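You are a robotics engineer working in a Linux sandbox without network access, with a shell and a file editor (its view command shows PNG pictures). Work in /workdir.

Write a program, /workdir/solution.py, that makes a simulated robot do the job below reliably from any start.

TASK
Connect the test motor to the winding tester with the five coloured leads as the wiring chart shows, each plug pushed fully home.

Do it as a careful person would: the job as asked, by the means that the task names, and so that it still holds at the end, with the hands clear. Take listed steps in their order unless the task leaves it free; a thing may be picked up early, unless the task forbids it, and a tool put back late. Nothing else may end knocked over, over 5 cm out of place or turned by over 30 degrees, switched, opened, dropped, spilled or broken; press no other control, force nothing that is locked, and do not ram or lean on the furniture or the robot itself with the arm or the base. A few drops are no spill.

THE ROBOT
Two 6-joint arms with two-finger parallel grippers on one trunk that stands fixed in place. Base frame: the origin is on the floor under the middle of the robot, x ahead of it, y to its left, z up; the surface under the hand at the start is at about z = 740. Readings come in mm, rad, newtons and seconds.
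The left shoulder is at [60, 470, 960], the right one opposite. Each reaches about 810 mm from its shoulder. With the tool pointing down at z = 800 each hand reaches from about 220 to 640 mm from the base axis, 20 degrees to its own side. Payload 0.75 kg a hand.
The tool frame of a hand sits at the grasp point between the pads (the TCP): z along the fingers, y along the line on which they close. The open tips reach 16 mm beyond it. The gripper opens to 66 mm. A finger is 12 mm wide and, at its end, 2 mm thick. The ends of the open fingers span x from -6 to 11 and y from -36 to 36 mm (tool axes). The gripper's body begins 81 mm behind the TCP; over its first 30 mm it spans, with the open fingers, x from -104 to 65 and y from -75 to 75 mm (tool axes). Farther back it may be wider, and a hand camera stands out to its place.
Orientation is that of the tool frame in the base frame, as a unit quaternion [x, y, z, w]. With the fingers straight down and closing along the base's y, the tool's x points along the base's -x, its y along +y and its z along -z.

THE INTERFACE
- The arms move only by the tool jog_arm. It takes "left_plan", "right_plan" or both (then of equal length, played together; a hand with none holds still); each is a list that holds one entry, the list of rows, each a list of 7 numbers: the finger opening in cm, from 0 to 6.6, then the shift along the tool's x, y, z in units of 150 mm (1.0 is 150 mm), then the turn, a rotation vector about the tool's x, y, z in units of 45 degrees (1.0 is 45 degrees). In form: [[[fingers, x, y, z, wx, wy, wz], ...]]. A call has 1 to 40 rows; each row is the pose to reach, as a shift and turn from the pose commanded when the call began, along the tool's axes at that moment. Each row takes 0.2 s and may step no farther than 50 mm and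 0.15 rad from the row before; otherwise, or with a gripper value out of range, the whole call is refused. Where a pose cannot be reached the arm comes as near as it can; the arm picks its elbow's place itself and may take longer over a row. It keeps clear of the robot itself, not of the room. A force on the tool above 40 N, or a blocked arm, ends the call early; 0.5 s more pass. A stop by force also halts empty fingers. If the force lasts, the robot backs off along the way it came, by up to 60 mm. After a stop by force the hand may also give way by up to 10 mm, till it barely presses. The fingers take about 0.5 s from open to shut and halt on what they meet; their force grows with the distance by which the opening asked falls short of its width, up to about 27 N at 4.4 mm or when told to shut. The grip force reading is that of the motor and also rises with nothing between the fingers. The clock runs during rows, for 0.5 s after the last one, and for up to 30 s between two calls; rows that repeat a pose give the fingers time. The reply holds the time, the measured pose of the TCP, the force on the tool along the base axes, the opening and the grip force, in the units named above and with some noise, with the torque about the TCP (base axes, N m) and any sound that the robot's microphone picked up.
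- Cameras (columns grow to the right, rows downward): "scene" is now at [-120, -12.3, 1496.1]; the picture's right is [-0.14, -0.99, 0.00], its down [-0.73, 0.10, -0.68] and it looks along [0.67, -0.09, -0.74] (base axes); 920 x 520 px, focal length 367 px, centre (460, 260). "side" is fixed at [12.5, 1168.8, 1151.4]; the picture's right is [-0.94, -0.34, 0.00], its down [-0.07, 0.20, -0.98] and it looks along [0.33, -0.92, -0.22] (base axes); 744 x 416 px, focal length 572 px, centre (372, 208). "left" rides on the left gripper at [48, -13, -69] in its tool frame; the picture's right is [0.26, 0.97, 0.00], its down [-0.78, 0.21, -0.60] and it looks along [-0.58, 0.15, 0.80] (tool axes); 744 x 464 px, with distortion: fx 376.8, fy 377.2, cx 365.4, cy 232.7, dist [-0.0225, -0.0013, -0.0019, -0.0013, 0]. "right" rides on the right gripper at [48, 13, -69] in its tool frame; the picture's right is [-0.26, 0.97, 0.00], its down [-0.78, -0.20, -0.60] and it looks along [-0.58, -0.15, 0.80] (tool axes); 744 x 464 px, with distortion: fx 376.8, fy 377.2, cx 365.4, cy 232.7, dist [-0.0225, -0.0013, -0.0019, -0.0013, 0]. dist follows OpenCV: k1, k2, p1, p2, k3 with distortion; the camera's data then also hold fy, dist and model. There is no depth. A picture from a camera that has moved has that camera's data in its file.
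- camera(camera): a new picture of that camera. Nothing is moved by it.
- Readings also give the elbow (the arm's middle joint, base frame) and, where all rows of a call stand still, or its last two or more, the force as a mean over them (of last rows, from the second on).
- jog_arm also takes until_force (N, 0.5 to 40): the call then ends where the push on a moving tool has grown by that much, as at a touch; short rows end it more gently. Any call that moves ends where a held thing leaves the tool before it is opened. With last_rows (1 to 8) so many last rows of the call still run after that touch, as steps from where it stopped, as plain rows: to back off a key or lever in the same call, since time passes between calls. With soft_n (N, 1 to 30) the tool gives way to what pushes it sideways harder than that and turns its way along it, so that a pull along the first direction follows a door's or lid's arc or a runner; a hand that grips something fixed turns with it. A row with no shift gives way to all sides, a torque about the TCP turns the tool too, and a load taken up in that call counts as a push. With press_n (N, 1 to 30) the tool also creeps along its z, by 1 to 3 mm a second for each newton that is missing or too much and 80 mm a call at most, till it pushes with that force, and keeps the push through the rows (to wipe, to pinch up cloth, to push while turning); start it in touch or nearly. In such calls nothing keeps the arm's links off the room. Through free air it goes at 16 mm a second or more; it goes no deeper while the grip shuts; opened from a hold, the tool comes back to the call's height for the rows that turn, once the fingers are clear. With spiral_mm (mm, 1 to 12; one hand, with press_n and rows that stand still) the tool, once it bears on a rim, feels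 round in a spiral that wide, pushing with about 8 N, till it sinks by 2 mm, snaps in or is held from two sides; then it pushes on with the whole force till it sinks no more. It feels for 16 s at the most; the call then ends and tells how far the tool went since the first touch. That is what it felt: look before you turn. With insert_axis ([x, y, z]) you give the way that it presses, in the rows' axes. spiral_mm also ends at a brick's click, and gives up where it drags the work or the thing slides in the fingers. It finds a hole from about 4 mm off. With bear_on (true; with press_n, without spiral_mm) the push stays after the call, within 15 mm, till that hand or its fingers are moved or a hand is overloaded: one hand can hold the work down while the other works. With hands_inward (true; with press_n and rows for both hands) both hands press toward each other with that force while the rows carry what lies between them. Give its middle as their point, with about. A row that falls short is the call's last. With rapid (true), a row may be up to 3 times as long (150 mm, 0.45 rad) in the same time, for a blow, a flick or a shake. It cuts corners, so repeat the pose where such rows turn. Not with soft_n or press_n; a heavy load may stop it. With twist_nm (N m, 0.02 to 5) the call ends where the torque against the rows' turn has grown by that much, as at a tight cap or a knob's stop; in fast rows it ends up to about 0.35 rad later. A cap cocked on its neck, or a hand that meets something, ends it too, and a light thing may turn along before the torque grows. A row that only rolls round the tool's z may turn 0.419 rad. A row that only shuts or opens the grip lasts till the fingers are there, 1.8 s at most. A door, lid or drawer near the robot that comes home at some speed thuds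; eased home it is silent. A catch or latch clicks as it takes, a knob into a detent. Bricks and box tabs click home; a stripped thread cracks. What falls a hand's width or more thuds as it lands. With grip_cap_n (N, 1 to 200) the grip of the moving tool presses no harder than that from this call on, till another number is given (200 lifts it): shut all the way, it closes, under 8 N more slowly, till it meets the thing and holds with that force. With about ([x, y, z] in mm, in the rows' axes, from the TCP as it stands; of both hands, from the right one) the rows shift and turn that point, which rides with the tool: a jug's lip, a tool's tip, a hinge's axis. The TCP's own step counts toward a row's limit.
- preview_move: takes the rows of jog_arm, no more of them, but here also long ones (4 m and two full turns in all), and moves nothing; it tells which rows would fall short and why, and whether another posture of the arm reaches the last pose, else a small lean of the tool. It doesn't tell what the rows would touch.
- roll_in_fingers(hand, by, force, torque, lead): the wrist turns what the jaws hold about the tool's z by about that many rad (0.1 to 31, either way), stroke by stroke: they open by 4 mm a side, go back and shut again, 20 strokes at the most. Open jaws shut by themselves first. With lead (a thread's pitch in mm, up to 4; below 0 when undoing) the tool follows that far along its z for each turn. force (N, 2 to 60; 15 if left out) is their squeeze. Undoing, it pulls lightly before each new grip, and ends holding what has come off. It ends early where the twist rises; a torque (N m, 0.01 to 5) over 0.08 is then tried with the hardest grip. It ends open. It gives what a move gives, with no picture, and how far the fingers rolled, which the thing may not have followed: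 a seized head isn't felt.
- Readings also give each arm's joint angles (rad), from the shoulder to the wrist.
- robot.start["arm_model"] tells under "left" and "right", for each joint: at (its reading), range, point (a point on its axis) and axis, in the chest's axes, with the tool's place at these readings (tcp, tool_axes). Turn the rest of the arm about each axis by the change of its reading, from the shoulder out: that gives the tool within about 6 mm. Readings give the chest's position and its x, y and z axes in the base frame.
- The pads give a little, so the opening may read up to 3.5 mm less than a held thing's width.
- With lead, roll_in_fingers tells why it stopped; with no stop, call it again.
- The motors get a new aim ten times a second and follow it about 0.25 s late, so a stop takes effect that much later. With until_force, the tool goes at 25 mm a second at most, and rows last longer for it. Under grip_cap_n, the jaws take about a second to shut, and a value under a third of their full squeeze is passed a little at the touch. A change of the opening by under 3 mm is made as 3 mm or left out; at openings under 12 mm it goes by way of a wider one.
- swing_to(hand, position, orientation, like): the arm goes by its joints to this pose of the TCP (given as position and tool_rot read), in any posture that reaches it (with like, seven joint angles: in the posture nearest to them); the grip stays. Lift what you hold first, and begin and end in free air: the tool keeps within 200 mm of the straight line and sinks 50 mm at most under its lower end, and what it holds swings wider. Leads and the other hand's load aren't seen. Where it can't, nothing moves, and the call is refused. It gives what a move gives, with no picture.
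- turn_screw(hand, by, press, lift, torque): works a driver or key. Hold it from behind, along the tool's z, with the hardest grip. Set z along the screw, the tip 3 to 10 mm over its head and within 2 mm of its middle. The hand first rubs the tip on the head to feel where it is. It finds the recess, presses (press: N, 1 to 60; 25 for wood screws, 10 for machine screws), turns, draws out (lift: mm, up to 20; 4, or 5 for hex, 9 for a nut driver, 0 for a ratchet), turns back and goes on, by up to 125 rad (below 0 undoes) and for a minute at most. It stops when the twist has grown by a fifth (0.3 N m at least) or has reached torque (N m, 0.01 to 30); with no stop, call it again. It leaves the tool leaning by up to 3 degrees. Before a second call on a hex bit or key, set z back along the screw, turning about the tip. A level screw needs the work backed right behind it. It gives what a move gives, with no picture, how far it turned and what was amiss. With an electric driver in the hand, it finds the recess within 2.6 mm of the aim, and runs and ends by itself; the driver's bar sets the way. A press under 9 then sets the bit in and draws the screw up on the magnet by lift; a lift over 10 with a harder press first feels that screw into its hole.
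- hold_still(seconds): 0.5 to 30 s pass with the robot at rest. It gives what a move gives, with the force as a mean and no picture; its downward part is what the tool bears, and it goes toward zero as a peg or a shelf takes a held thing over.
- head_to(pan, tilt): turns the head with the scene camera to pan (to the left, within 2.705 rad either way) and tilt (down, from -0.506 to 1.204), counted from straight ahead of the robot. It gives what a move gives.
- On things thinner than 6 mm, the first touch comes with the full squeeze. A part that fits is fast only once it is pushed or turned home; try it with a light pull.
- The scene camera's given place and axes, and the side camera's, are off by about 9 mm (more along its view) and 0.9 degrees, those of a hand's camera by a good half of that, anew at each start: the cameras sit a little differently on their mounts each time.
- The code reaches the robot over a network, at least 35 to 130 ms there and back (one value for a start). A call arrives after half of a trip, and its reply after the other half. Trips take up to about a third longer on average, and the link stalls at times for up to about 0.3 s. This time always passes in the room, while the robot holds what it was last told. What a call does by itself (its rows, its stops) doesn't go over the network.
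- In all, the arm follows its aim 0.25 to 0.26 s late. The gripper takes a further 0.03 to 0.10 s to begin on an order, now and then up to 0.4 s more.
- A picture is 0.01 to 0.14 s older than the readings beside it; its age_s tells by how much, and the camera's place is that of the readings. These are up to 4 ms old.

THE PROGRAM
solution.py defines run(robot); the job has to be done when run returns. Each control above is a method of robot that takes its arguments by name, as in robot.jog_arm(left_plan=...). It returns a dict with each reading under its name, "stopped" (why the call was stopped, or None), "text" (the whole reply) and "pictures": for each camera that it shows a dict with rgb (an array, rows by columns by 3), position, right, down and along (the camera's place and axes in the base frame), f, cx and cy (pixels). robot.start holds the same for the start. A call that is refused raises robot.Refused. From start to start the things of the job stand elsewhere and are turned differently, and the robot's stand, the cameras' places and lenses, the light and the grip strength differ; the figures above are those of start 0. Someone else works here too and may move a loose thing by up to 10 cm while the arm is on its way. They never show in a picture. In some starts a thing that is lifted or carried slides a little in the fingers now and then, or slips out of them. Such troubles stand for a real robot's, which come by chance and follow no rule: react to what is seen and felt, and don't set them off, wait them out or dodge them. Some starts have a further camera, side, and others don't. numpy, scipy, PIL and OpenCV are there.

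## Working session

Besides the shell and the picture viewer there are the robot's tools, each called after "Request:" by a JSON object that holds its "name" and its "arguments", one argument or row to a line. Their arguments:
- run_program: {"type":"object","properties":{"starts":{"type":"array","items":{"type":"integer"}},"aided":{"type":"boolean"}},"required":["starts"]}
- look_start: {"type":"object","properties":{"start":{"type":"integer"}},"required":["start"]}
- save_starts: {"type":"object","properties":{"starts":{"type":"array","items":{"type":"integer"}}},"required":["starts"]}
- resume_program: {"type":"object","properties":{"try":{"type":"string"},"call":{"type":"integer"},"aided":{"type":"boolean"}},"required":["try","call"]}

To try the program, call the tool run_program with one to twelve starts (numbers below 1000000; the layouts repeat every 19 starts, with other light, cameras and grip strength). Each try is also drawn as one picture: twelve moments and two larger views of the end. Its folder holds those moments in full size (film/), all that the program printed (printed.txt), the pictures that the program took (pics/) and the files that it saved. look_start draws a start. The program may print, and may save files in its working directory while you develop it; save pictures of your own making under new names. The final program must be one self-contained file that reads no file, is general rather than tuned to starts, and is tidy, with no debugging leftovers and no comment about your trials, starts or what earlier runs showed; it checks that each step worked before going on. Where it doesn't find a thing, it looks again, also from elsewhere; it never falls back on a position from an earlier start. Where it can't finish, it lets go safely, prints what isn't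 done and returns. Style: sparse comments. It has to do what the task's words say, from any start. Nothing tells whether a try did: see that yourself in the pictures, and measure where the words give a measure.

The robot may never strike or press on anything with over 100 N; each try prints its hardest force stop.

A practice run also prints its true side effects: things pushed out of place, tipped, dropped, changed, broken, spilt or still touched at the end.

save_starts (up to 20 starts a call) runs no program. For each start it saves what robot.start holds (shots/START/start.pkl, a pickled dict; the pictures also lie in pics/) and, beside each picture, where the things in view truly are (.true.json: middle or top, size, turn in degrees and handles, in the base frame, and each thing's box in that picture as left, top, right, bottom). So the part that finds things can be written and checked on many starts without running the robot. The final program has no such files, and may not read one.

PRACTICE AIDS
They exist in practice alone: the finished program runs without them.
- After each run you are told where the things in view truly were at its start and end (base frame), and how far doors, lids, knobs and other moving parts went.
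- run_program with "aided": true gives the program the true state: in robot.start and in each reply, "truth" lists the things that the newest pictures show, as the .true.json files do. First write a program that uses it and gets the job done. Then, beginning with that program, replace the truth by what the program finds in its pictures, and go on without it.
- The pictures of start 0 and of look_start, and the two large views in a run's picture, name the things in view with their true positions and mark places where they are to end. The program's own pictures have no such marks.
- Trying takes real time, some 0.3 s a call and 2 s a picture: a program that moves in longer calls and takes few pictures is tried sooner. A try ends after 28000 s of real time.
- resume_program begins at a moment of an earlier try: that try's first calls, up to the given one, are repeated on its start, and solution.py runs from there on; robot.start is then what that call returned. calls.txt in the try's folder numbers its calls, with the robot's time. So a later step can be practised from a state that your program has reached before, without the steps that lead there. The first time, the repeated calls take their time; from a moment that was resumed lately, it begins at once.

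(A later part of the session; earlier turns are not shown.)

Request:
{"name": "run_program", "arguments": {
  "starts": [171,172,173,174,175,176,178,179,180,181,182,183]
}}

```text
start 171: the program ran to its end; ended at 706 s after 699 calls; force stops 0; side effects: none; picture: runs/044_start171/film.png
truly, at the start (base frame, mm): red test lead middle [371.0, -21.0, 743.0]; red plug middle [370.0, 300.0, 747.0], turned 0.0 degrees; red plug middle [373.0, -341.0, 747.0], turned 0.0 degrees; yellow test lead middle [284.0, -42.0, 743.0]; yellow plug middle [303.0, 278.0, 747.0], turned -4.0 degrees; yellow plug middle [264.0, -362.0, 747.0], turned -4.0 degrees; blue test lead middle [429.0, -3.0, 743.0]; blue plug middle [443.0, 317.0, 747.0], turned -2.0 degrees; blue plug middle [416.0, -323.0, 747.0], turned -2.0 degrees; black test lead middle [489.0, -63.0, 743.0]; black plug middle [477.0, 257.0, 747.0], turned 2.0 degrees; black plug middle [500.0, -384.0, 747.0], turned 2.0 degrees; green test lead middle [329.0, 46.0, 743.0]; green plug middle [329.0, 367.0, 747.0], turned 0.0 degrees; green plug middle [328.0, -274.0, 747.0], turned 0.0 degrees
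truly, at the end (base frame, mm): red test lead middle [388.0, 15.0, 755.0]; red plug middle [519.0, 220.0, 782.0], turned -84.0 degrees; red plug middle [536.0, -138.0, 782.0], turned 85.0 degrees; yellow test lead middle [374.0, 17.0, 757.0]; yellow plug middle [523.0, 180.0, 782.0], turned -84.0 degrees; yellow plug middle [539.0, -98.0, 782.0], turned 85.0 degrees; blue test lead middle [381.0, -26.0, 756.0]; blue plug middle [527.0, 140.0, 782.0], turned -84.0 degrees; blue plug middle [528.0, -218.0, 782.0], turned 85.0 degrees; black test lead middle [389.0, -49.0, 756.0]; black plug middle [532.0, 100.0, 782.0], turned -84.0 degrees; black plug middle [525.0, -258.0, 782.0], turned 85.0 degrees; green test lead middle [386.0, -10.0, 758.0]; green plug middle [536.0, 61.0, 782.0], turned -84.0 degrees; green plug middle [532.0, -178.0, 782.0], turned 85.0 degrees; thumb nut middle [355.0, 500.0, 747.0], turned -90.0 degrees
PTC: the black plug is not held well enough
All ten plugs are home.

start 172: the program ran to its end; ended at 759 s after 724 calls; force stops 0; side effects: none; picture: runs/044_start172/film.png
truly, at the start (base frame, mm): red test lead middle [336.0, 92.0, 743.0]; red plug middle [322.0, 407.0, 747.0], turned -6.0 degrees; red plug middle [365.0, -224.0, 747.0], turned 4.0 degrees; yellow test lead middle [266.0, -58.0, 743.0]; yellow plug middle [267.0, 263.0, 747.0], turned 0.0 degrees; yellow plug middle [265.0, -378.0, 747.0], turned 0.0 degrees; blue test lead middle [425.0, 2.0, 743.0]; blue plug middle [404.0, 322.0, 747.0], turned 4.0 degrees; blue plug middle [445.0, -318.0, 747.0], turned 4.0 degrees; black test lead middle [471.0, -18.0, 743.0]; black plug middle [458.0, 303.0, 747.0], turned 2.0 degrees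; black plug middle [484.0, -338.0, 747.0], turned 2.0 degrees; green test lead middle [318.0, 12.0, 744.0]; green plug middle [352.0, 326.0, 747.0], turned -9.0 degrees; green plug middle [321.0, -305.0, 747.0], turned -2.0 degrees; test motor middle [628.0, -156.0, 810.0], turned -104.0 degrees
truly, at the end (base frame, mm): red test lead middle [359.0, 60.0, 757.0]; red plug middle [494.0, 218.0, 782.0], turned -85.0 degrees; red plug middle [536.0, -92.0, 782.0], turned 76.0 degrees; yellow test lead middle [360.0, 52.0, 757.0]; yellow plug middle [498.0, 178.0, 782.0], turned -85.0 degrees; yellow plug middle [545.0, -53.0, 782.0], turned 76.0 degrees; blue test lead middle [368.0, -23.0, 758.0]; blue plug middle [501.0, 139.0, 782.0], turned -85.0 degrees; blue plug middle [517.0, -170.0, 782.0], turned -104.0 degrees; black test lead middle [360.0, -61.0, 757.0]; black plug middle [504.0, 99.0, 782.0], turned -85.0 degrees; black plug middle [507.0, -209.0, 782.0], turned 76.0 degrees; green test lead middle [360.0, 10.0, 760.0]; green plug middle [508.0, 59.0, 782.0], turned -85.0 degrees; green plug middle [526.0, -131.0, 782.0], turned 76.0 degrees; thumb nut middle [355.0, 500.0, 747.0], turned -90.0 degrees
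L1: the red plug is not held well enough
All ten plugs are home.

start 173: the program ran to its end; ended at 736 s after 691 calls; force stops 0; side effects: none; picture: runs/044_start173/film.png
truly, at the start (base frame, mm): red test lead middle [362.0, 147.0, 743.0]; red plug middle [343.0, 467.0, 747.0], turned 3.0 degrees; red plug middle [382.0, -173.0, 747.0], turned 3.0 degrees; yellow test lead middle [257.0, -1.0, 743.0]; yellow plug middle [257.0, 320.0, 747.0], turned 0.0 degrees; yellow plug middle [257.0, -321.0, 747.0], turned 0.0 degrees; blue test lead middle [437.0, 100.0, 743.0]; blue plug middle [429.0, 420.0, 747.0], turned 1.0 degrees; blue plug middle [445.0, -221.0, 747.0], turned 1.0 degrees; black test lead middle [483.0, 4.0, 743.0]; black plug middle [500.0, 324.0, 747.0], turned -3.0 degrees; black plug middle [465.0, -316.0, 747.0], turned -3.0 degrees; green test lead middle [318.0, 110.0, 743.0]; green plug middle [306.0, 430.0, 747.0], turned 2.0 degrees; green plug middle [329.0, -211.0, 747.0], turned 2.0 degrees; winding tester middle [637.0, 184.0, 802.0], turned -85.0 degrees
truly, at the end (base frame, mm): red test lead middle [380.0, 82.0, 757.0]; red plug middle [531.0, 255.0, 782.0], turned -85.0 degrees; red plug middle [530.0, -92.0, 782.0], turned 83.0 degrees; yellow test lead middle [376.0, 77.0, 757.0]; yellow plug middle [534.0, 215.0, 782.0], turned -85.0 degrees; yellow plug middle [535.0, -52.0, 782.0], turned 83.0 degrees; blue test lead middle [389.0, 27.0, 759.0]; blue plug middle [538.0, 175.0, 782.0], turned -85.0 degrees; blue plug middle [520.0, -171.0, 782.0], turned -97.0 degrees; black test lead middle [390.0, -41.0, 755.0]; black plug middle [541.0, 136.0, 782.0], turned -85.0 degrees;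 black plug middle [515.0, -211.0, 782.0], turned 83.0 degrees; green test lead middle [381.0, 29.0, 759.0]; green plug middle [545.0, 96.0, 782.0], turned -85.0 degrees; green plug middle [525.0, -131.0, 782.0], turned 83.0 degrees; thumb nut middle [355.0, 550.0, 747.0], turned -90.0 degrees
All ten plugs are home.

start 174: the program ran to its end; ended at 708 s after 699 calls; force stops 0; side effects: none; picture: runs/044_start174/film.png
truly, at the start (base frame, mm): red test lead middle [381.0, 121.0, 743.0]; red plug middle [402.0, 441.0, 747.0], turned -4.0 degrees; red plug middle [360.0, -199.0, 747.0], turned -4.0 degrees; yellow test lead middle [289.0, 95.0, 743.0]; yellow plug middle [302.0, 415.0, 747.0], turned -2.0 degrees; yellow plug middle [275.0, -225.0, 747.0], turned -2.0 degrees; blue test lead middle [411.0, 3.0, 743.0]; blue plug middle [408.0, 324.0, 747.0], turned 0.0 degrees; blue plug middle [413.0, -317.0, 747.0], turned 0.0 degrees; black test lead middle [474.0, 45.0, 743.0]; black plug middle [465.0, 365.0, 747.0], turned 2.0 degrees; black plug middle [484.0, -276.0, 747.0], turned 2.0 degrees; green test lead middle [310.0, 13.0, 743.0]; green plug middle [340.0, 332.0, 747.0], turned -5.0 degrees; green plug middle [280.0, -306.0, 747.0], turned -5.0 degrees; test motor middle [595.0, -103.0, 810.0], turned -89.0 degrees
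truly, at the end (base frame, mm): red test lead middle [379.0, 113.0, 755.0]; red plug middle [530.0, 312.0, 782.0], turned -98.0 degrees; red plug middle [489.0, -66.0, 782.0], turned 91.0 degrees; yellow test lead middle [354.0, 115.0, 758.0]; yellow plug middle [525.0, 273.0, 782.0], turned -98.0 degrees; yellow plug middle [488.0, -26.0, 782.0], turned 91.0 degrees; blue test lead middle [375.0, 33.0, 754.0]; blue plug middle [520.0, 233.0, 782.0], turned -98.0 degrees; blue plug middle [491.0, -146.0, 782.0], turned 91.0 degrees; black test lead middle [369.0, 17.0, 755.0]; black plug middle [514.0, 193.0, 782.0], turned -98.0 degrees; black plug middle [492.0, -186.0, 782.0], turned 91.0 degrees; green test lead middle [351.0, 66.0, 756.0]; green plug middle [509.0, 154.0, 782.0], turned -98.0 degrees; green plug middle [490.0, -106.0, 782.0], turned 91.0 degrees; thumb nut middle [355.0, 550.0, 747.0], turned -90.0 degrees
All ten plugs are home.

start 175: the program ran to its end; ended at 737 s after 697 calls; force stops 0; side effects: none; picture: runs/044_start175/film.png
truly, at the start (base frame, mm): red test lead middle [382.0, 65.0, 743.0]; red plug middle [356.0, 384.0, 747.0], turned 5.0 degrees; red plug middle [409.0, -255.0, 747.0], turned 5.0 degrees; yellow test lead middle [281.0, -55.0, 743.0]; yellow plug middle [282.0, 266.0, 747.0], turned 0.0 degrees; yellow plug middle [279.0, -375.0, 747.0], turned 0.0 degrees; blue test lead middle [419.0, -41.0, 743.0]; blue plug middle [408.0, 279.0, 747.0], turned 2.0 degrees; blue plug middle [429.0, -361.0, 747.0], turned 2.0 degrees; black test lead middle [482.0, -9.0, 743.0]; black plug middle [460.0, 310.0, 747.0], turned 4.0 degrees; black plug middle [503.0, -329.0, 747.0], turned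 4.0 degrees; green test lead middle [360.0, -44.0, 743.0]; green plug middle [345.0, 276.0, 747.0], turned 3.0 degrees; green plug middle [376.0, -364.0, 747.0], turned 3.0 degrees; test motor middle [599.0, -152.0, 810.0], turned -85.0 degrees
truly, at the end (base frame, mm): red test lead middle [374.0, 40.0, 757.0]; red plug middle [535.0, 236.0, 782.0], turned -90.0 degrees; red plug middle [492.0, -122.0, 782.0], turned 95.0 degrees; yellow test lead middle [364.0, 32.0, 762.0]; yellow plug middle [535.0, 196.0, 782.0], turned -94.0 degrees; yellow plug middle [488.0, -82.0, 782.0], turned 95.0 degrees; blue test lead middle [374.0, -30.0, 755.0]; blue plug middle [534.0, 156.0, 782.0], turned -91.0 degrees; blue plug middle [499.0, -201.0, 782.0], turned 95.0 degrees; black test lead middle [376.0, -48.0, 756.0]; black plug middle [534.0, 116.0, 782.0], turned -91.0 degrees; black plug middle [502.0, -241.0, 782.0], turned 95.0 degrees; green test lead middle [371.0, -41.0, 755.0]; green plug middle [533.0, 76.0, 782.0], turned -91.0 degrees; green plug middle [495.0, -162.0, 782.0], turned 95.0 degrees; thumb nut middle [355.0, 500.0, 747.0], turned -90.0 degrees
PTC: the black plug is not held well enough
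All ten plugs are home.

start 176: the program ran to its end; ended at 661 s after 627 calls; force stops 0; side effects: none; picture: runs/044_start176/film.png
truly, at the start (base frame, mm): red test lead middle [387.0, 9.0, 743.0]; red plug middle [384.0, 330.0, 747.0], turned 1.0 degrees; red plug middle [390.0, -311.0, 747.0], turned 1.0 degrees; yellow test lead middle [299.0, 4.0, 743.0]; yellow plug middle [301.0, 324.0, 747.0], turned 0.0 degrees; yellow plug middle [296.0, -317.0, 747.0], turned 0.0 degrees; blue test lead middle [443.0, 14.0, 743.0]; blue plug middle [436.0, 335.0, 747.0], turned 1.0 degrees; blue plug middle [450.0, -306.0, 747.0], turned 1.0 degrees; black test lead middle [503.0, -39.0, 743.0]; black plug middle [490.0, 282.0, 747.0], turned 2.0 degrees; black plug middle [515.0, -359.0, 747.0], turned 2.0 degrees; green test lead middle [337.0, -33.0, 743.0]; green plug middle [341.0, 288.0, 747.0], turned -1.0 degrees; green plug middle [334.0, -353.0, 747.0], turned -1.0 degrees; test motor middle [618.0, -144.0, 810.0], turned -74.0 degrees
truly, at the end (base frame, mm): red test lead middle [373.0, 2.0, 756.0]; red plug middle [517.0, 205.0, 782.0], turned -79.0 degrees; red plug middle [507.0, -134.0, 782.0], turned 106.0 degrees; yellow test lead middle [361.0, -12.0, 759.0]; yellow plug middle [525.0, 165.0, 782.0], turned -79.0 degrees; yellow plug middle [496.0, -95.0, 782.0], turned 106.0 degrees; blue test lead middle [384.0, -48.0, 758.0]; blue plug middle [532.0, 126.0, 782.0], turned -79.0 degrees; blue plug middle [528.0, -211.0, 782.0], turned -75.0 degrees; black test lead middle [394.0, -107.0, 755.0]; black plug middle [540.0, 87.0, 782.0], turned -79.0 degrees; black plug middle [539.0, -249.0, 782.0],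 turned 106.0 degrees; green test lead middle [382.0, -48.0, 759.0]; green plug middle [547.0, 48.0, 782.0], turned -79.0 degrees; green plug middle [517.0, -172.0, 782.0], turned 105.0 degrees; thumb nut middle [355.0, 500.0, 747.0], turned -90.0 degrees
All ten plugs are home.

start 178: the program ran to its end; ended at 846 s after 775 calls; force stops 0; side effects: none; picture: runs/044_start178/film.png
truly, at the start (base frame, mm): red test lead middle [362.0, 47.0, 743.0]; red plug middle [412.0, 364.0, 747.0], turned -9.0 degrees; red plug middle [311.0, -269.0, 747.0], turned -9.0 degrees; yellow test lead middle [279.0, -112.0, 743.0]; yellow plug middle [270.0, 202.0, 747.0], turned 6.0 degrees; yellow plug middle [284.0, -428.0, 747.0], turned -12.0 degrees; blue test lead middle [419.0, -50.0, 743.0]; blue plug middle [430.0, 271.0, 747.0], turned -2.0 degrees; blue plug middle [408.0, -370.0, 747.0], turned -2.0 degrees; black test lead middle [468.0, 7.0, 743.0]; black plug middle [475.0, 328.0, 747.0], turned -1.0 degrees; black plug middle [462.0, -313.0, 747.0], turned -1.0 degrees; green test lead middle [291.0, -9.0, 744.0]; green plug middle [294.0, 306.0, 747.0], turned -1.0 degrees; green plug middle [258.0, -321.0, 747.0], turned -9.0 degrees; winding tester middle [619.0, 129.0, 802.0], turned -87.0 degrees
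truly, at the end (base frame, mm): red test lead middle [372.0, 14.0, 756.0]; red plug middle [515.0, 204.0, 782.0], turned -87.0 degrees; red plug middle [508.0, -154.0, 782.0], turned 85.0 degrees; yellow test lead middle [355.0, 25.0, 758.0]; yellow plug middle [517.0, 164.0, 782.0], turned -88.0 degrees; yellow plug middle [511.0, -114.0, 782.0], turned 85.0 degrees; blue test lead middle [367.0, -49.0, 757.0]; blue plug middle [519.0, 124.0, 782.0], turned -87.0 degrees; blue plug middle [501.0, -233.0, 782.0], turned 85.0 degrees; black test lead middle [371.0, -61.0, 759.0]; black plug middle [521.0, 84.0, 782.0], turned -87.0 degrees; black plug middle [497.0, -273.0, 782.0], turned 87.0 degrees; green test lead middle [356.0, -39.0, 758.0]; green plug middle [523.0, 45.0, 782.0], turned -87.0 degrees; green plug middle [504.0, -193.0, 782.0], turned 85.0 degrees; thumb nut middle [355.0, 450.0, 747.0], turned -90.0 degrees
PTC: the black plug is not held well enough
W: the blue plug is not held well enough
E: the green plug is not held well enough
All ten plugs are home.

start 179: the program ran to its end; ended at 851 s after 764 calls; force stops 0; side effects: none; picture: runs/044_start179/film.png
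truly, at the start (base frame, mm): red test lead middle [449.0, 174.0, 743.0]; red plug middle [502.0, 489.0, 747.0], turned -11.0 degrees; red plug middle [389.0, -139.0, 747.0], turned -14.0 degrees; yellow test lead middle [296.0, 60.0, 743.0]; yellow plug middle [372.0, 363.0, 747.0], turned -32.0 degrees; yellow plug middle [289.0, -259.0, 747.0], turned -2.0 degrees; blue test lead middle [484.0, 67.0, 743.0]; blue plug middle [446.0, 385.0, 747.0], turned 7.0 degrees; blue plug middle [521.0, -251.0, 747.0], turned 7.0 degrees; black test lead middle [425.0, 92.0, 743.0]; black plug middle [406.0, 411.0, 747.0], turned 9.0 degrees; black plug middle [459.0, -224.0, 747.0], turned 3.0 degrees; green test lead middle [302.0, 196.0, 743.0]; green plug middle [289.0, 513.0, 747.0], turned -2.0 degrees; green plug middle [323.0, -122.0, 747.0], turned 5.0 degrees; test motor middle [600.0, -27.0, 810.0], turned -88.0 degrees
truly, at the end (base frame, mm): red test lead middle [367.0, 172.0, 757.0]; red plug middle [513.0, 342.0, 782.0], turned -96.0 degrees; red plug middle [494.0, 10.0, 782.0], turned 92.0 degrees; yellow test lead middle [344.0, 158.0, 758.0]; yellow plug middle [509.0, 302.0, 782.0], turned -96.0 degrees; yellow plug middle [493.0, 49.0, 782.0], turned 92.0 degrees; blue test lead middle [352.0, 119.0, 759.0]; blue plug middle [504.0, 263.0, 782.0], turned -96.0 degrees; blue plug middle [497.0, -70.0, 782.0], turned 78.0 degrees; black test lead middle [365.0, 83.0, 755.0]; black plug middle [500.0, 223.0, 782.0], turned -96.0 degrees; black plug middle [498.0, -110.0, 782.0], turned 92.0 degrees; green test lead middle [344.0, 119.0, 759.0]; green plug middle [496.0, 183.0, 782.0], turned -96.0 degrees; green plug middle [495.0, -30.0, 782.0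], turned 92.0 degrees; varnish pot middle [390.0, -575.0, 767.0], turned -90.0 degrees
W: the blue plug is not held well enough
PE: the arm was stopped
V: the yellow plug is not held well enough
All ten plugs are home.

start 180: the program ran to its end; ended at 891 s after 789 calls; force stops 0; side effects: none; picture: runs/044_start180/film.png
truly, at the start (base frame, mm): red test lead middle [380.0, 67.0, 743.0]; red plug middle [377.0, 387.0, 747.0], turned 0.0 degrees; red plug middle [401.0, -253.0, 749.0], turned 9.0 degrees; yellow test lead middle [279.0, -29.0, 743.0]; yellow plug middle [297.0, 291.0, 747.0], turned -3.0 degrees; yellow plug middle [261.0, -349.0, 747.0], turned -3.0 degrees; blue test lead middle [413.0, -66.0, 743.0]; blue plug middle [411.0, 254.0, 747.0], turned 0.0 degrees; blue plug middle [415.0, -387.0, 747.0], turned 0.0 degrees; black test lead middle [481.0, -48.0, 743.0]; black plug middle [473.0, 272.0, 747.0], turned 1.0 degrees; black plug middle [489.0, -369.0, 747.0], turned 1.0 degrees; green test lead middle [362.0, -62.0, 743.0]; green plug middle [355.0, 258.0, 747.0], turned 1.0 degrees; green plug middle [370.0, -383.0, 747.0], turned 2.0 degrees; test motor middle [631.0, -120.0, 810.0], turned -87.0 degrees
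truly, at the end (base frame, mm): red test lead middle [389.0, 53.0, 755.0]; red plug middle [531.0, 240.0, 782.0], turned -96.0 degrees; red plug middle [524.0, -85.0, 782.0], turned 93.0 degrees; yellow test lead middle [365.0, 80.0, 756.0]; yellow plug middle [527.0, 200.0, 782.0], turned -96.0 degrees; yellow plug middle [522.0, -45.0, 782.0], turned 93.0 degrees; blue test lead middle [378.0, 16.0, 757.0]; blue plug middle [523.0, 160.0, 782.0], turned -96.0 degrees; blue plug middle [528.0, -165.0, 782.0], turned 93.0 degrees; black test lead middle [389.0, -57.0, 754.0]; black plug middle [518.0, 120.0, 782.0], turned -96.0 degrees; black plug middle [530.0, -205.0, 782.0], turned 93.0 degrees; green test lead middle [357.0, -3.0, 757.0]; green plug middle [514.0, 81.0, 782.0], turned -96.0 degrees; green plug middle [526.0, -125.0, 782.0], turned 93.0 degrees; thumb nut middle [355.0, 500.0, 747.0], turned -90.0 degrees
L3: the blue plug did not go into L3
L2: the arm was stopped
All ten plugs are home.

start 181: the program ran to its end; ended at 717 s after 622 calls; force stops 0; side effects: none; picture: runs/044_start181/film.png
truly, at the start (base frame, mm): red test lead middle [468.0, 85.0, 743.0]; red plug middle [508.0, 401.0, 747.0], turned -10.0 degrees; red plug middle [457.0, -235.0, 747.0], turned -1.0 degrees; yellow test lead middle [292.0, -60.0, 744.0]; yellow plug middle [372.0, 246.0, 748.0], turned -25.0 degrees; yellow plug middle [283.0, -379.0, 747.0], turned 1.0 degrees; blue test lead middle [352.0, 62.0, 743.0]; blue plug middle [342.0, 382.0, 747.0], turned 2.0 degrees; blue plug middle [362.0, -258.0, 747.0], turned 2.0 degrees; black test lead middle [498.0, -42.0, 744.0]; black plug middle [467.0, 276.0, 747.0],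 turned 2.0 degrees; black plug middle [535.0, -360.0, 747.0], turned 6.0 degrees; green test lead middle [284.0, 66.0, 743.0]; green plug middle [264.0, 381.0, 747.0], turned 2.0 degrees; green plug middle [306.0, -251.0, 747.0], turned 5.0 degrees; winding tester middle [629.0, 126.0, 802.0], turned -96.0 degrees
truly, at the end (base frame, mm): red test lead middle [412.0, 62.0, 756.0]; red plug middle [539.0, 217.0, 782.0], turned -97.0 degrees; red plug middle [543.0, -145.0, 782.0], turned 86.0 degrees; yellow test lead middle [387.0, 32.0, 755.0]; yellow plug middle [535.0, 177.0, 782.0], turned -96.0 degrees; yellow plug middle [545.0, -105.0, 782.0], turned 86.0 degrees; blue test lead middle [388.0, -41.0, 758.0]; blue plug middle [530.0, 137.0, 782.0], turned -96.0 degrees; blue plug middle [538.0, -224.0, 782.0], turned 86.0 degrees; black test lead middle [408.0, -54.0, 757.0]; black plug middle [526.0, 97.0, 782.0], turned -97.0 degrees; black plug middle [535.0, -265.0, 782.0], turned 88.0 degrees; green test lead middle [372.0, -46.0, 755.0]; green plug middle [521.0, 58.0, 782.0], turned -97.0 degrees; green plug middle [541.0, -185.0, 782.0], turned 87.0 degrees; thumb nut middle [355.0, 500.0, 747.0], turned -90.0 degrees
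All ten plugs are home.

start 182: the program ran to its end; ended at 941 s after 910 calls; force stops 0; side effects: none; picture: runs/044_start182/film.png
truly, at the start (base frame, mm): red test lead middle [378.0, 31.0, 743.0]; red plug middle [367.0, 352.0, 747.0], turned 2.0 degrees; red plug middle [389.0, -289.0, 747.0], turned 2.0 degrees; yellow test lead middle [346.0, -89.0, 743.0]; yellow plug middle [301.0, 229.0, 747.0], turned 8.0 degrees; yellow plug middle [391.0, -406.0, 747.0], turned 8.0 degrees; blue test lead middle [440.0, -33.0, 743.0]; blue plug middle [437.0, 287.0, 747.0], turned 0.0 degrees; blue plug middle [442.0, -354.0, 747.0], turned 0.0 degrees; black test lead middle [479.0, -75.0, 743.0]; black plug middle [474.0, 245.0, 747.0], turned 1.0 degrees; black plug middle [484.0, -396.0, 747.0], turned 1.0 degrees; green test lead middle [296.0, 7.0, 743.0]; green plug middle [264.0, 326.0, 747.0], turned 6.0 degrees; green plug middle [327.0, -312.0, 747.0], turned 6.0 degrees; test motor middle [611.0, -247.0, 810.0], turned -96.0 degrees
truly, at the end (base frame, mm): red test lead middle [365.0, -14.0, 757.0]; red plug middle [515.0, 161.0, 782.0], turned -87.0 degrees; red plug middle [512.0, -196.0, 782.0], turned 83.0 degrees; yellow test lead middle [358.0, -16.0, 756.0]; yellow plug middle [517.0, 121.0, 782.0], turned -87.0 degrees; yellow plug middle [517.0, -156.0, 782.0], turned 84.0 degrees; blue test lead middle [373.0, -86.0, 758.0]; blue plug middle [519.0, 81.0, 782.0], turned -87.0 degrees; blue plug middle [503.0, -275.0, 782.0], turned -96.0 degrees; black test lead middle [384.0, -97.0, 757.0]; black plug middle [521.0, 41.0, 782.0], turned -87.0 degrees; black plug middle [499.0, -315.0, 782.0], turned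 84.0 degrees; green test lead middle [365.0, -68.0, 760.0]; green plug middle [523.0, 1.0, 782.0], turned -87.0 degrees; green plug middle [508.0, -236.0, 782.0], turned 86.0 degrees; thumb nut middle [355.0, 450.0, 747.0], turned -90.0 degrees
T: the black plug is not held well enough
L1: the red plug sits badly in the fingers
U: the red plug is not held well enough
PTC: the black plug is not held well enough
All ten plugs are home.

start 183: the program ran to its end; ended at 780 s after 737 calls; force stops 0; side effects: none; picture: runs/044_start183/film.png
truly, at the start (base frame, mm): red test lead middle [398.0, -108.0, 743.0]; red plug middle [367.0, 210.0, 747.0], turned 18.0 degrees; red plug middle [399.0, -429.0, 747.0], turned 1.0 degrees; yellow test lead middle [355.0, 20.0, 743.0]; yellow plug middle [415.0, 334.0, 747.0], turned -10.0 degrees; yellow plug middle [303.0, -296.0, 747.0], turned -9.0 degrees; blue test lead middle [374.0, 34.0, 744.0]; blue plug middle [309.0, 346.0, 747.0], turned 10.0 degrees; blue plug middle [430.0, -281.0, 747.0], turned 12.0 degrees; black test lead middle [486.0, -2.0, 743.0]; black plug middle [503.0, 318.0, 747.0], turned -3.0 degrees; black plug middle [469.0, -322.0, 747.0], turned -3.0 degrees; green test lead middle [342.0, 11.0, 744.0]; green plug middle [373.0, 322.0, 747.0], turned -17.0 degrees; green plug middle [361.0, -306.0, 747.0], turned -1.0 degrees; test motor middle [620.0, -177.0, 810.0], turned -96.0 degrees
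truly, at the end (base frame, mm): red test lead middle [380.0, -41.0, 759.0]; red plug middle [501.0, 162.0, 782.0], turned 125.0 degrees; red plug middle [520.0, -127.0, 782.0], turned 84.0 degrees; yellow test lead middle [357.0, 16.0, 755.0]; yellow plug middle [508.0, 123.0, 782.0], turned -80.0 degrees; yellow plug middle [524.0, -87.0, 782.0], turned 84.0 degrees; blue test lead middle [372.0, -23.0, 757.0]; blue plug middle [515.0, 84.0, 782.0], turned -80.0 degrees; blue plug middle [512.0, -207.0, 782.0], turned 84.0 degrees; black test lead middle [380.0, -66.0, 760.0]; black plug middle [522.0, 44.0, 782.0], turned -80.0 degrees; black plug middle [507.0, -247.0, 782.0], turned -95.0 degrees; green test lead middle [369.0, -30.0, 760.0]; green plug middle [529.0, 5.0, 782.0], turned -80.0 degrees; green plug middle [516.0, -167.0, 782.0], turned 84.0 degrees; thumb nut middle [355.0, 450.0, 747.0], turned -90.0 degrees
L3: the arm was stopped
W: the blue plug is not held well enough
All ten plugs are home.
```

```bash
cd /workdir; ls runs/044_start180 runs/044_start180/film; grep -v "jog_arm$\|camera$" runs/044_start1{79,80,83}/calls.txt | cut -c1-200 | head -40; cat dev/pl.py dev/ins.sh
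```

```text
runs/044_start180:
calls.txt
film
film.png
pics
printed.txt
solution.py

runs/044_start180/film:
00_0s.png
01_33s.png
02_67s.png
03_107s.png
04_153s.png
05_215s.png
06_295s.png
07_409s.png
08_565s.png
09_662s.png
10_776s.png
11_891s.png
runs/044_start179/calls.txt:1 2.1 s swing_to
runs/044_start179/calls.txt:3 4.7 s swing_to
runs/044_start179/calls.txt:145 172.1 s swing_to
runs/044_start179/calls.txt:468 524.9 s swing_to
runs/044_start179/calls.txt:640 711.1 s swing_to
runs/044_start180/calls.txt:1 2.3 s swing_to
runs/044_start180/calls.txt:3 4.8 s swing_to
runs/044_start180/calls.txt:268 298.2 s swing_to
runs/044_start180/calls.txt:540 603.4 s swing_to
runs/044_start183/calls.txt:1 2.4 s swing_to
runs/044_start183/calls.txt:3 4.5 s swing_to
runs/044_start183/calls.txt:321 343.8 s swing_to
runs/044_start183/calls.txt:365 389.6 s swing_to
"""python pl.py RUN [lo hi]: list pictures; python pl.py RUN show cols scale n..."""
import sys,glob,json,cv2,numpy as np
sys.path.insert(0,'/workdir'); from mont import montage
run=sys.argv[1]
F=sorted(glob.glob(f'/workdir/runs/{run}/pics/*.png'),key=lambda f:int(f.split('/')[-1].split('_')[0]))
num=lambda f:int(f.split('/')[-1].split('_')[0])
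if sys.argv[2]=='show':
    ims=[];lab=[]
    for n in sys.argv[5:]:
        f=min(F,key=lambda f:abs(num(f)-int(n))); s=float(sys.argv[4])
        im=(255*(cv2.imread(f)/255)**.8).astype(np.uint8); ims.append(cv2.resize(im,None,fx=s,fy=s,interpolation=cv2.INTER_AREA)); lab.append(f.split('/')[-1][:-4])
    montage(ims,int(sys.argv[3]),'/workdir/view/a.png',lab)
else:
    out=[]
    for f in F:
        if int(sys.argv[2])<=num(f)<=int(sys.argv[3]):
            d=json.load(open(f[:-4]+'.json')); out.append('%d%s(%d,%d,%d)'%(num(f),f.split('_')[-1][0],*d['position']))
    print(' '.join(out))
awk -v lo=$2 -v hi=$3 '$1>=lo && $1<=hi' /workdir/runs/$1/notes.txt | cut -c1-110 | awk '/ feel /{f=$0; next} / press /{p=$5" lag "$7" "substr($0,index($0,"[")); next} / aim /{print $1, $4, substr($0,index($0,"["),index($0,"]")-index($0,"[")+1), "| F", p, "|", substr(f, index(f,"[")); p=""; next} / down | sight /{next} {print}'
```

View /workdir/runs/044_start180/film.png

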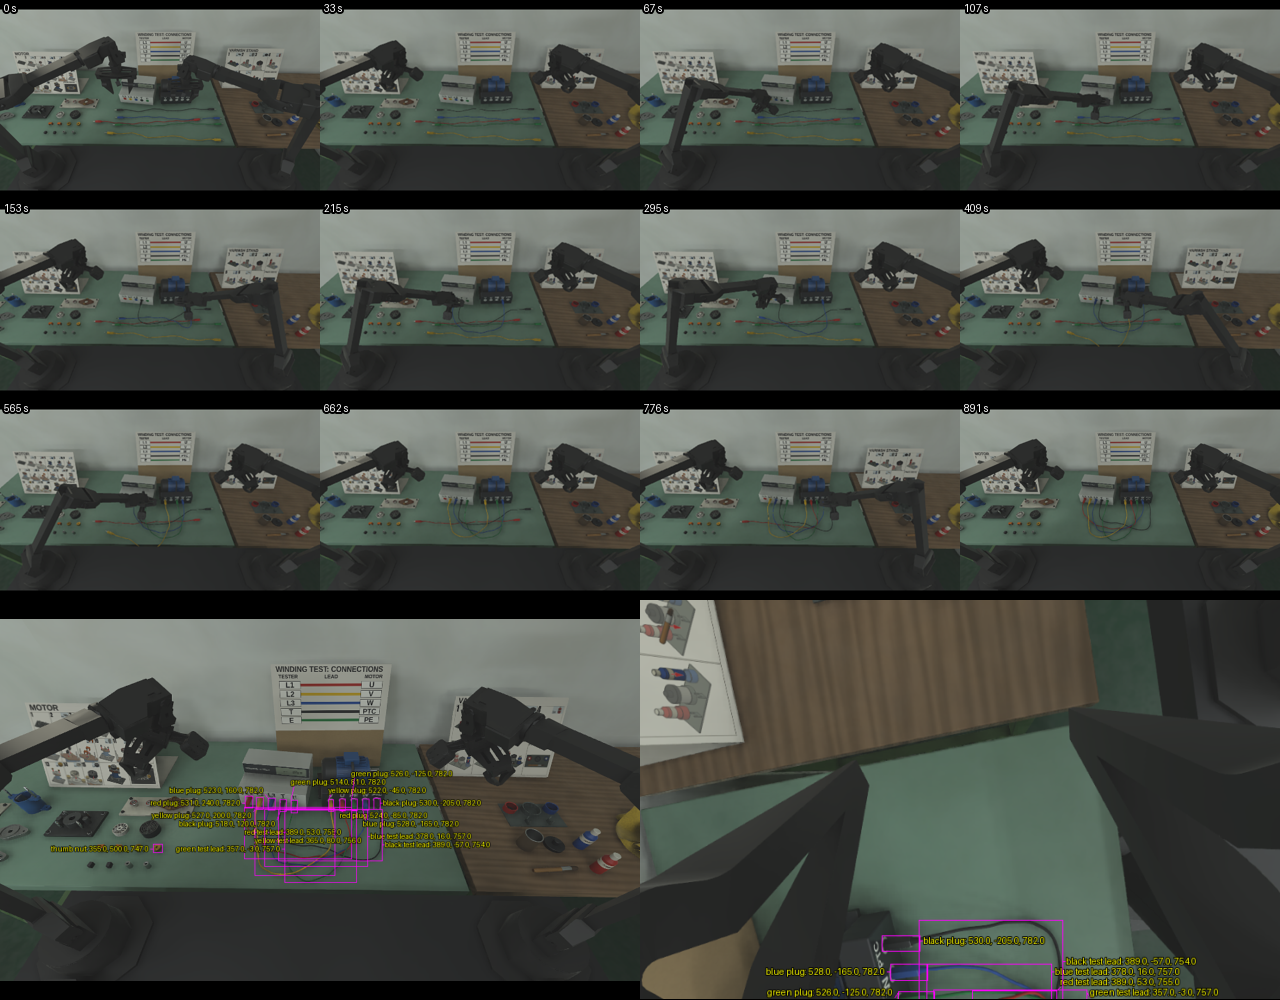

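```bash
cd /workdir/dev; python pl.py 044_start179 445 480; python pl.py 044_start180 185 270;  python pl.py 044_start180 520 555; python pl.py 044_start183 295 335
```

```text
445l(268,510,876) 448l(276,513,858) 455l(278,513,866) 456l(278,513,866) 458l(335,488,976) 460l(440,191,986) 462l(459,195,916) 464l(469,199,871) 466l(477,198,872) 468l(480,196,873) 470l(482,196,874) 472l(485,196,873) 474l(486,196,873) 477l(492,195,872) 479l(495,194,872)
193l(388,237,861) 194l(388,237,861) 196l(389,212,974) 199l(460,161,992) 201l(476,166,917) 203l(486,168,872) 205l(490,168,874) 207l(493,168,874) 209l(497,167,873) 211l(504,167,873) 215l(493,168,876) 217l(495,165,875) 219l(498,169,875) 221l(496,168,873) 223l(498,166,877) 225l(499,165,877) 227l(499,164,876) 230l(501,165,874) 233l(487,168,877) 235l(491,168,876) 237l(494,168,876) 239l(496,166,877) 241l(497,166,876) 243l(499,165,876) 246l(500,164,874) 248l(501,165,872) 251l(490,167,873) 253l(497,166,875) 255l(502,166,874) 257l(504,165,874) 259l(505,165,874) 261l(505,165,874) 264l(506,165,873) 266l(507,165,872) 269l(497,168,876)
520l(325,240,862) 522l(338,214,973) 525l(449,102,989) 527l(468,97,917) 529l(478,95,874) 531l(482,97,873) 533l(485,98,873) 535l(487,97,873) 537l(478,98,872) 539l(483,98,873) 541l(487,97,874) 543l(489,96,874) 545l(491,95,873) 547l(492,95,873) 549l(499,95,873) 551l(502,94,873) 553l(503,94,873)
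295r(347,-287,860) 298r(349,-264,972) 300r(442,-173,987) 302r(466,-175,915) 304r(474,-175,871) 306r(479,-179,870) 308r(483,-179,871) 310r(484,-180,871) 312r(487,-179,871) 314r(487,-179,871) 317r(488,-179,871) 319r(489,-178,872) 321r(496,-179,871) 323r(498,-179,871) 325r(501,-179,871) 327r(507,-180,870) 333r(446,-174,993)
```

```bash
cd /workdir/dev; cat > pc.py <<'E'
"""python pc.py RUN: picture numbers just before each recovery"""
import sys,glob
run=sys.argv[1]
F=sorted([int(f.split('/')[-1].split('_')[0]) for f in glob.glob(f'/workdir/runs/{run}/pics/*.png') if not f.split('/')[-1].startswith('000_')])
k=0
for l in open(f'/workdir/runs/{run}/calls.txt'):
    w=l.split()
    if w[-1]=='camera': k+=1
    if w[-1]=='swing_to' and int(w[0])>4: print(run,'call',w[0],'pics',F[k-4:k],'|',F[k:k+3])
E
for s in 179 180 183; do python pc.py 044_start$s; done
```

```text
044_start179 call 145 pics [151, 152, 154, 157] | [172, 175, 178]
044_start179 call 468 pics [496, 498, 506, 507] | [514, 516, 520]
044_start179 call 640 pics [673, 674, 676, 678] | [692, 695, 698]
044_start180 call 268 pics [282, 284, 286, 290] | [304, 307, 310]
044_start180 call 540 pics [570, 572, 581, 582] | [589, 591, 594]
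044_start183 call 321 pics [342, 345, 352, 353] | [360, 362, 366]
044_start183 call 365 pics [374, 381, 391, 395] | [407, 410, 413]
```

```bash
cd /workdir/dev; python pl.py 044_start179 show 4 0.58 506 507 514 516; cp ../view/a.png /tmp/a1.png; python pl.py 044_start180 show 4 0.58 211 230 248 266 581 582 589 591; cp ../view/a.png /tmp/a2.png;  python pl.py 044_start183 show 4 0.58 352 353 360 362; python -c "
import cv2,numpy as np
cv2.imwrite('/workdir/view/a.png',np.vstack([cv2.imread('/tmp/a1.png'),cv2.imread('/tmp/a2.png'),cv2.imread('/workdir/view/a.png')]))"
```

```text
(no output)
```

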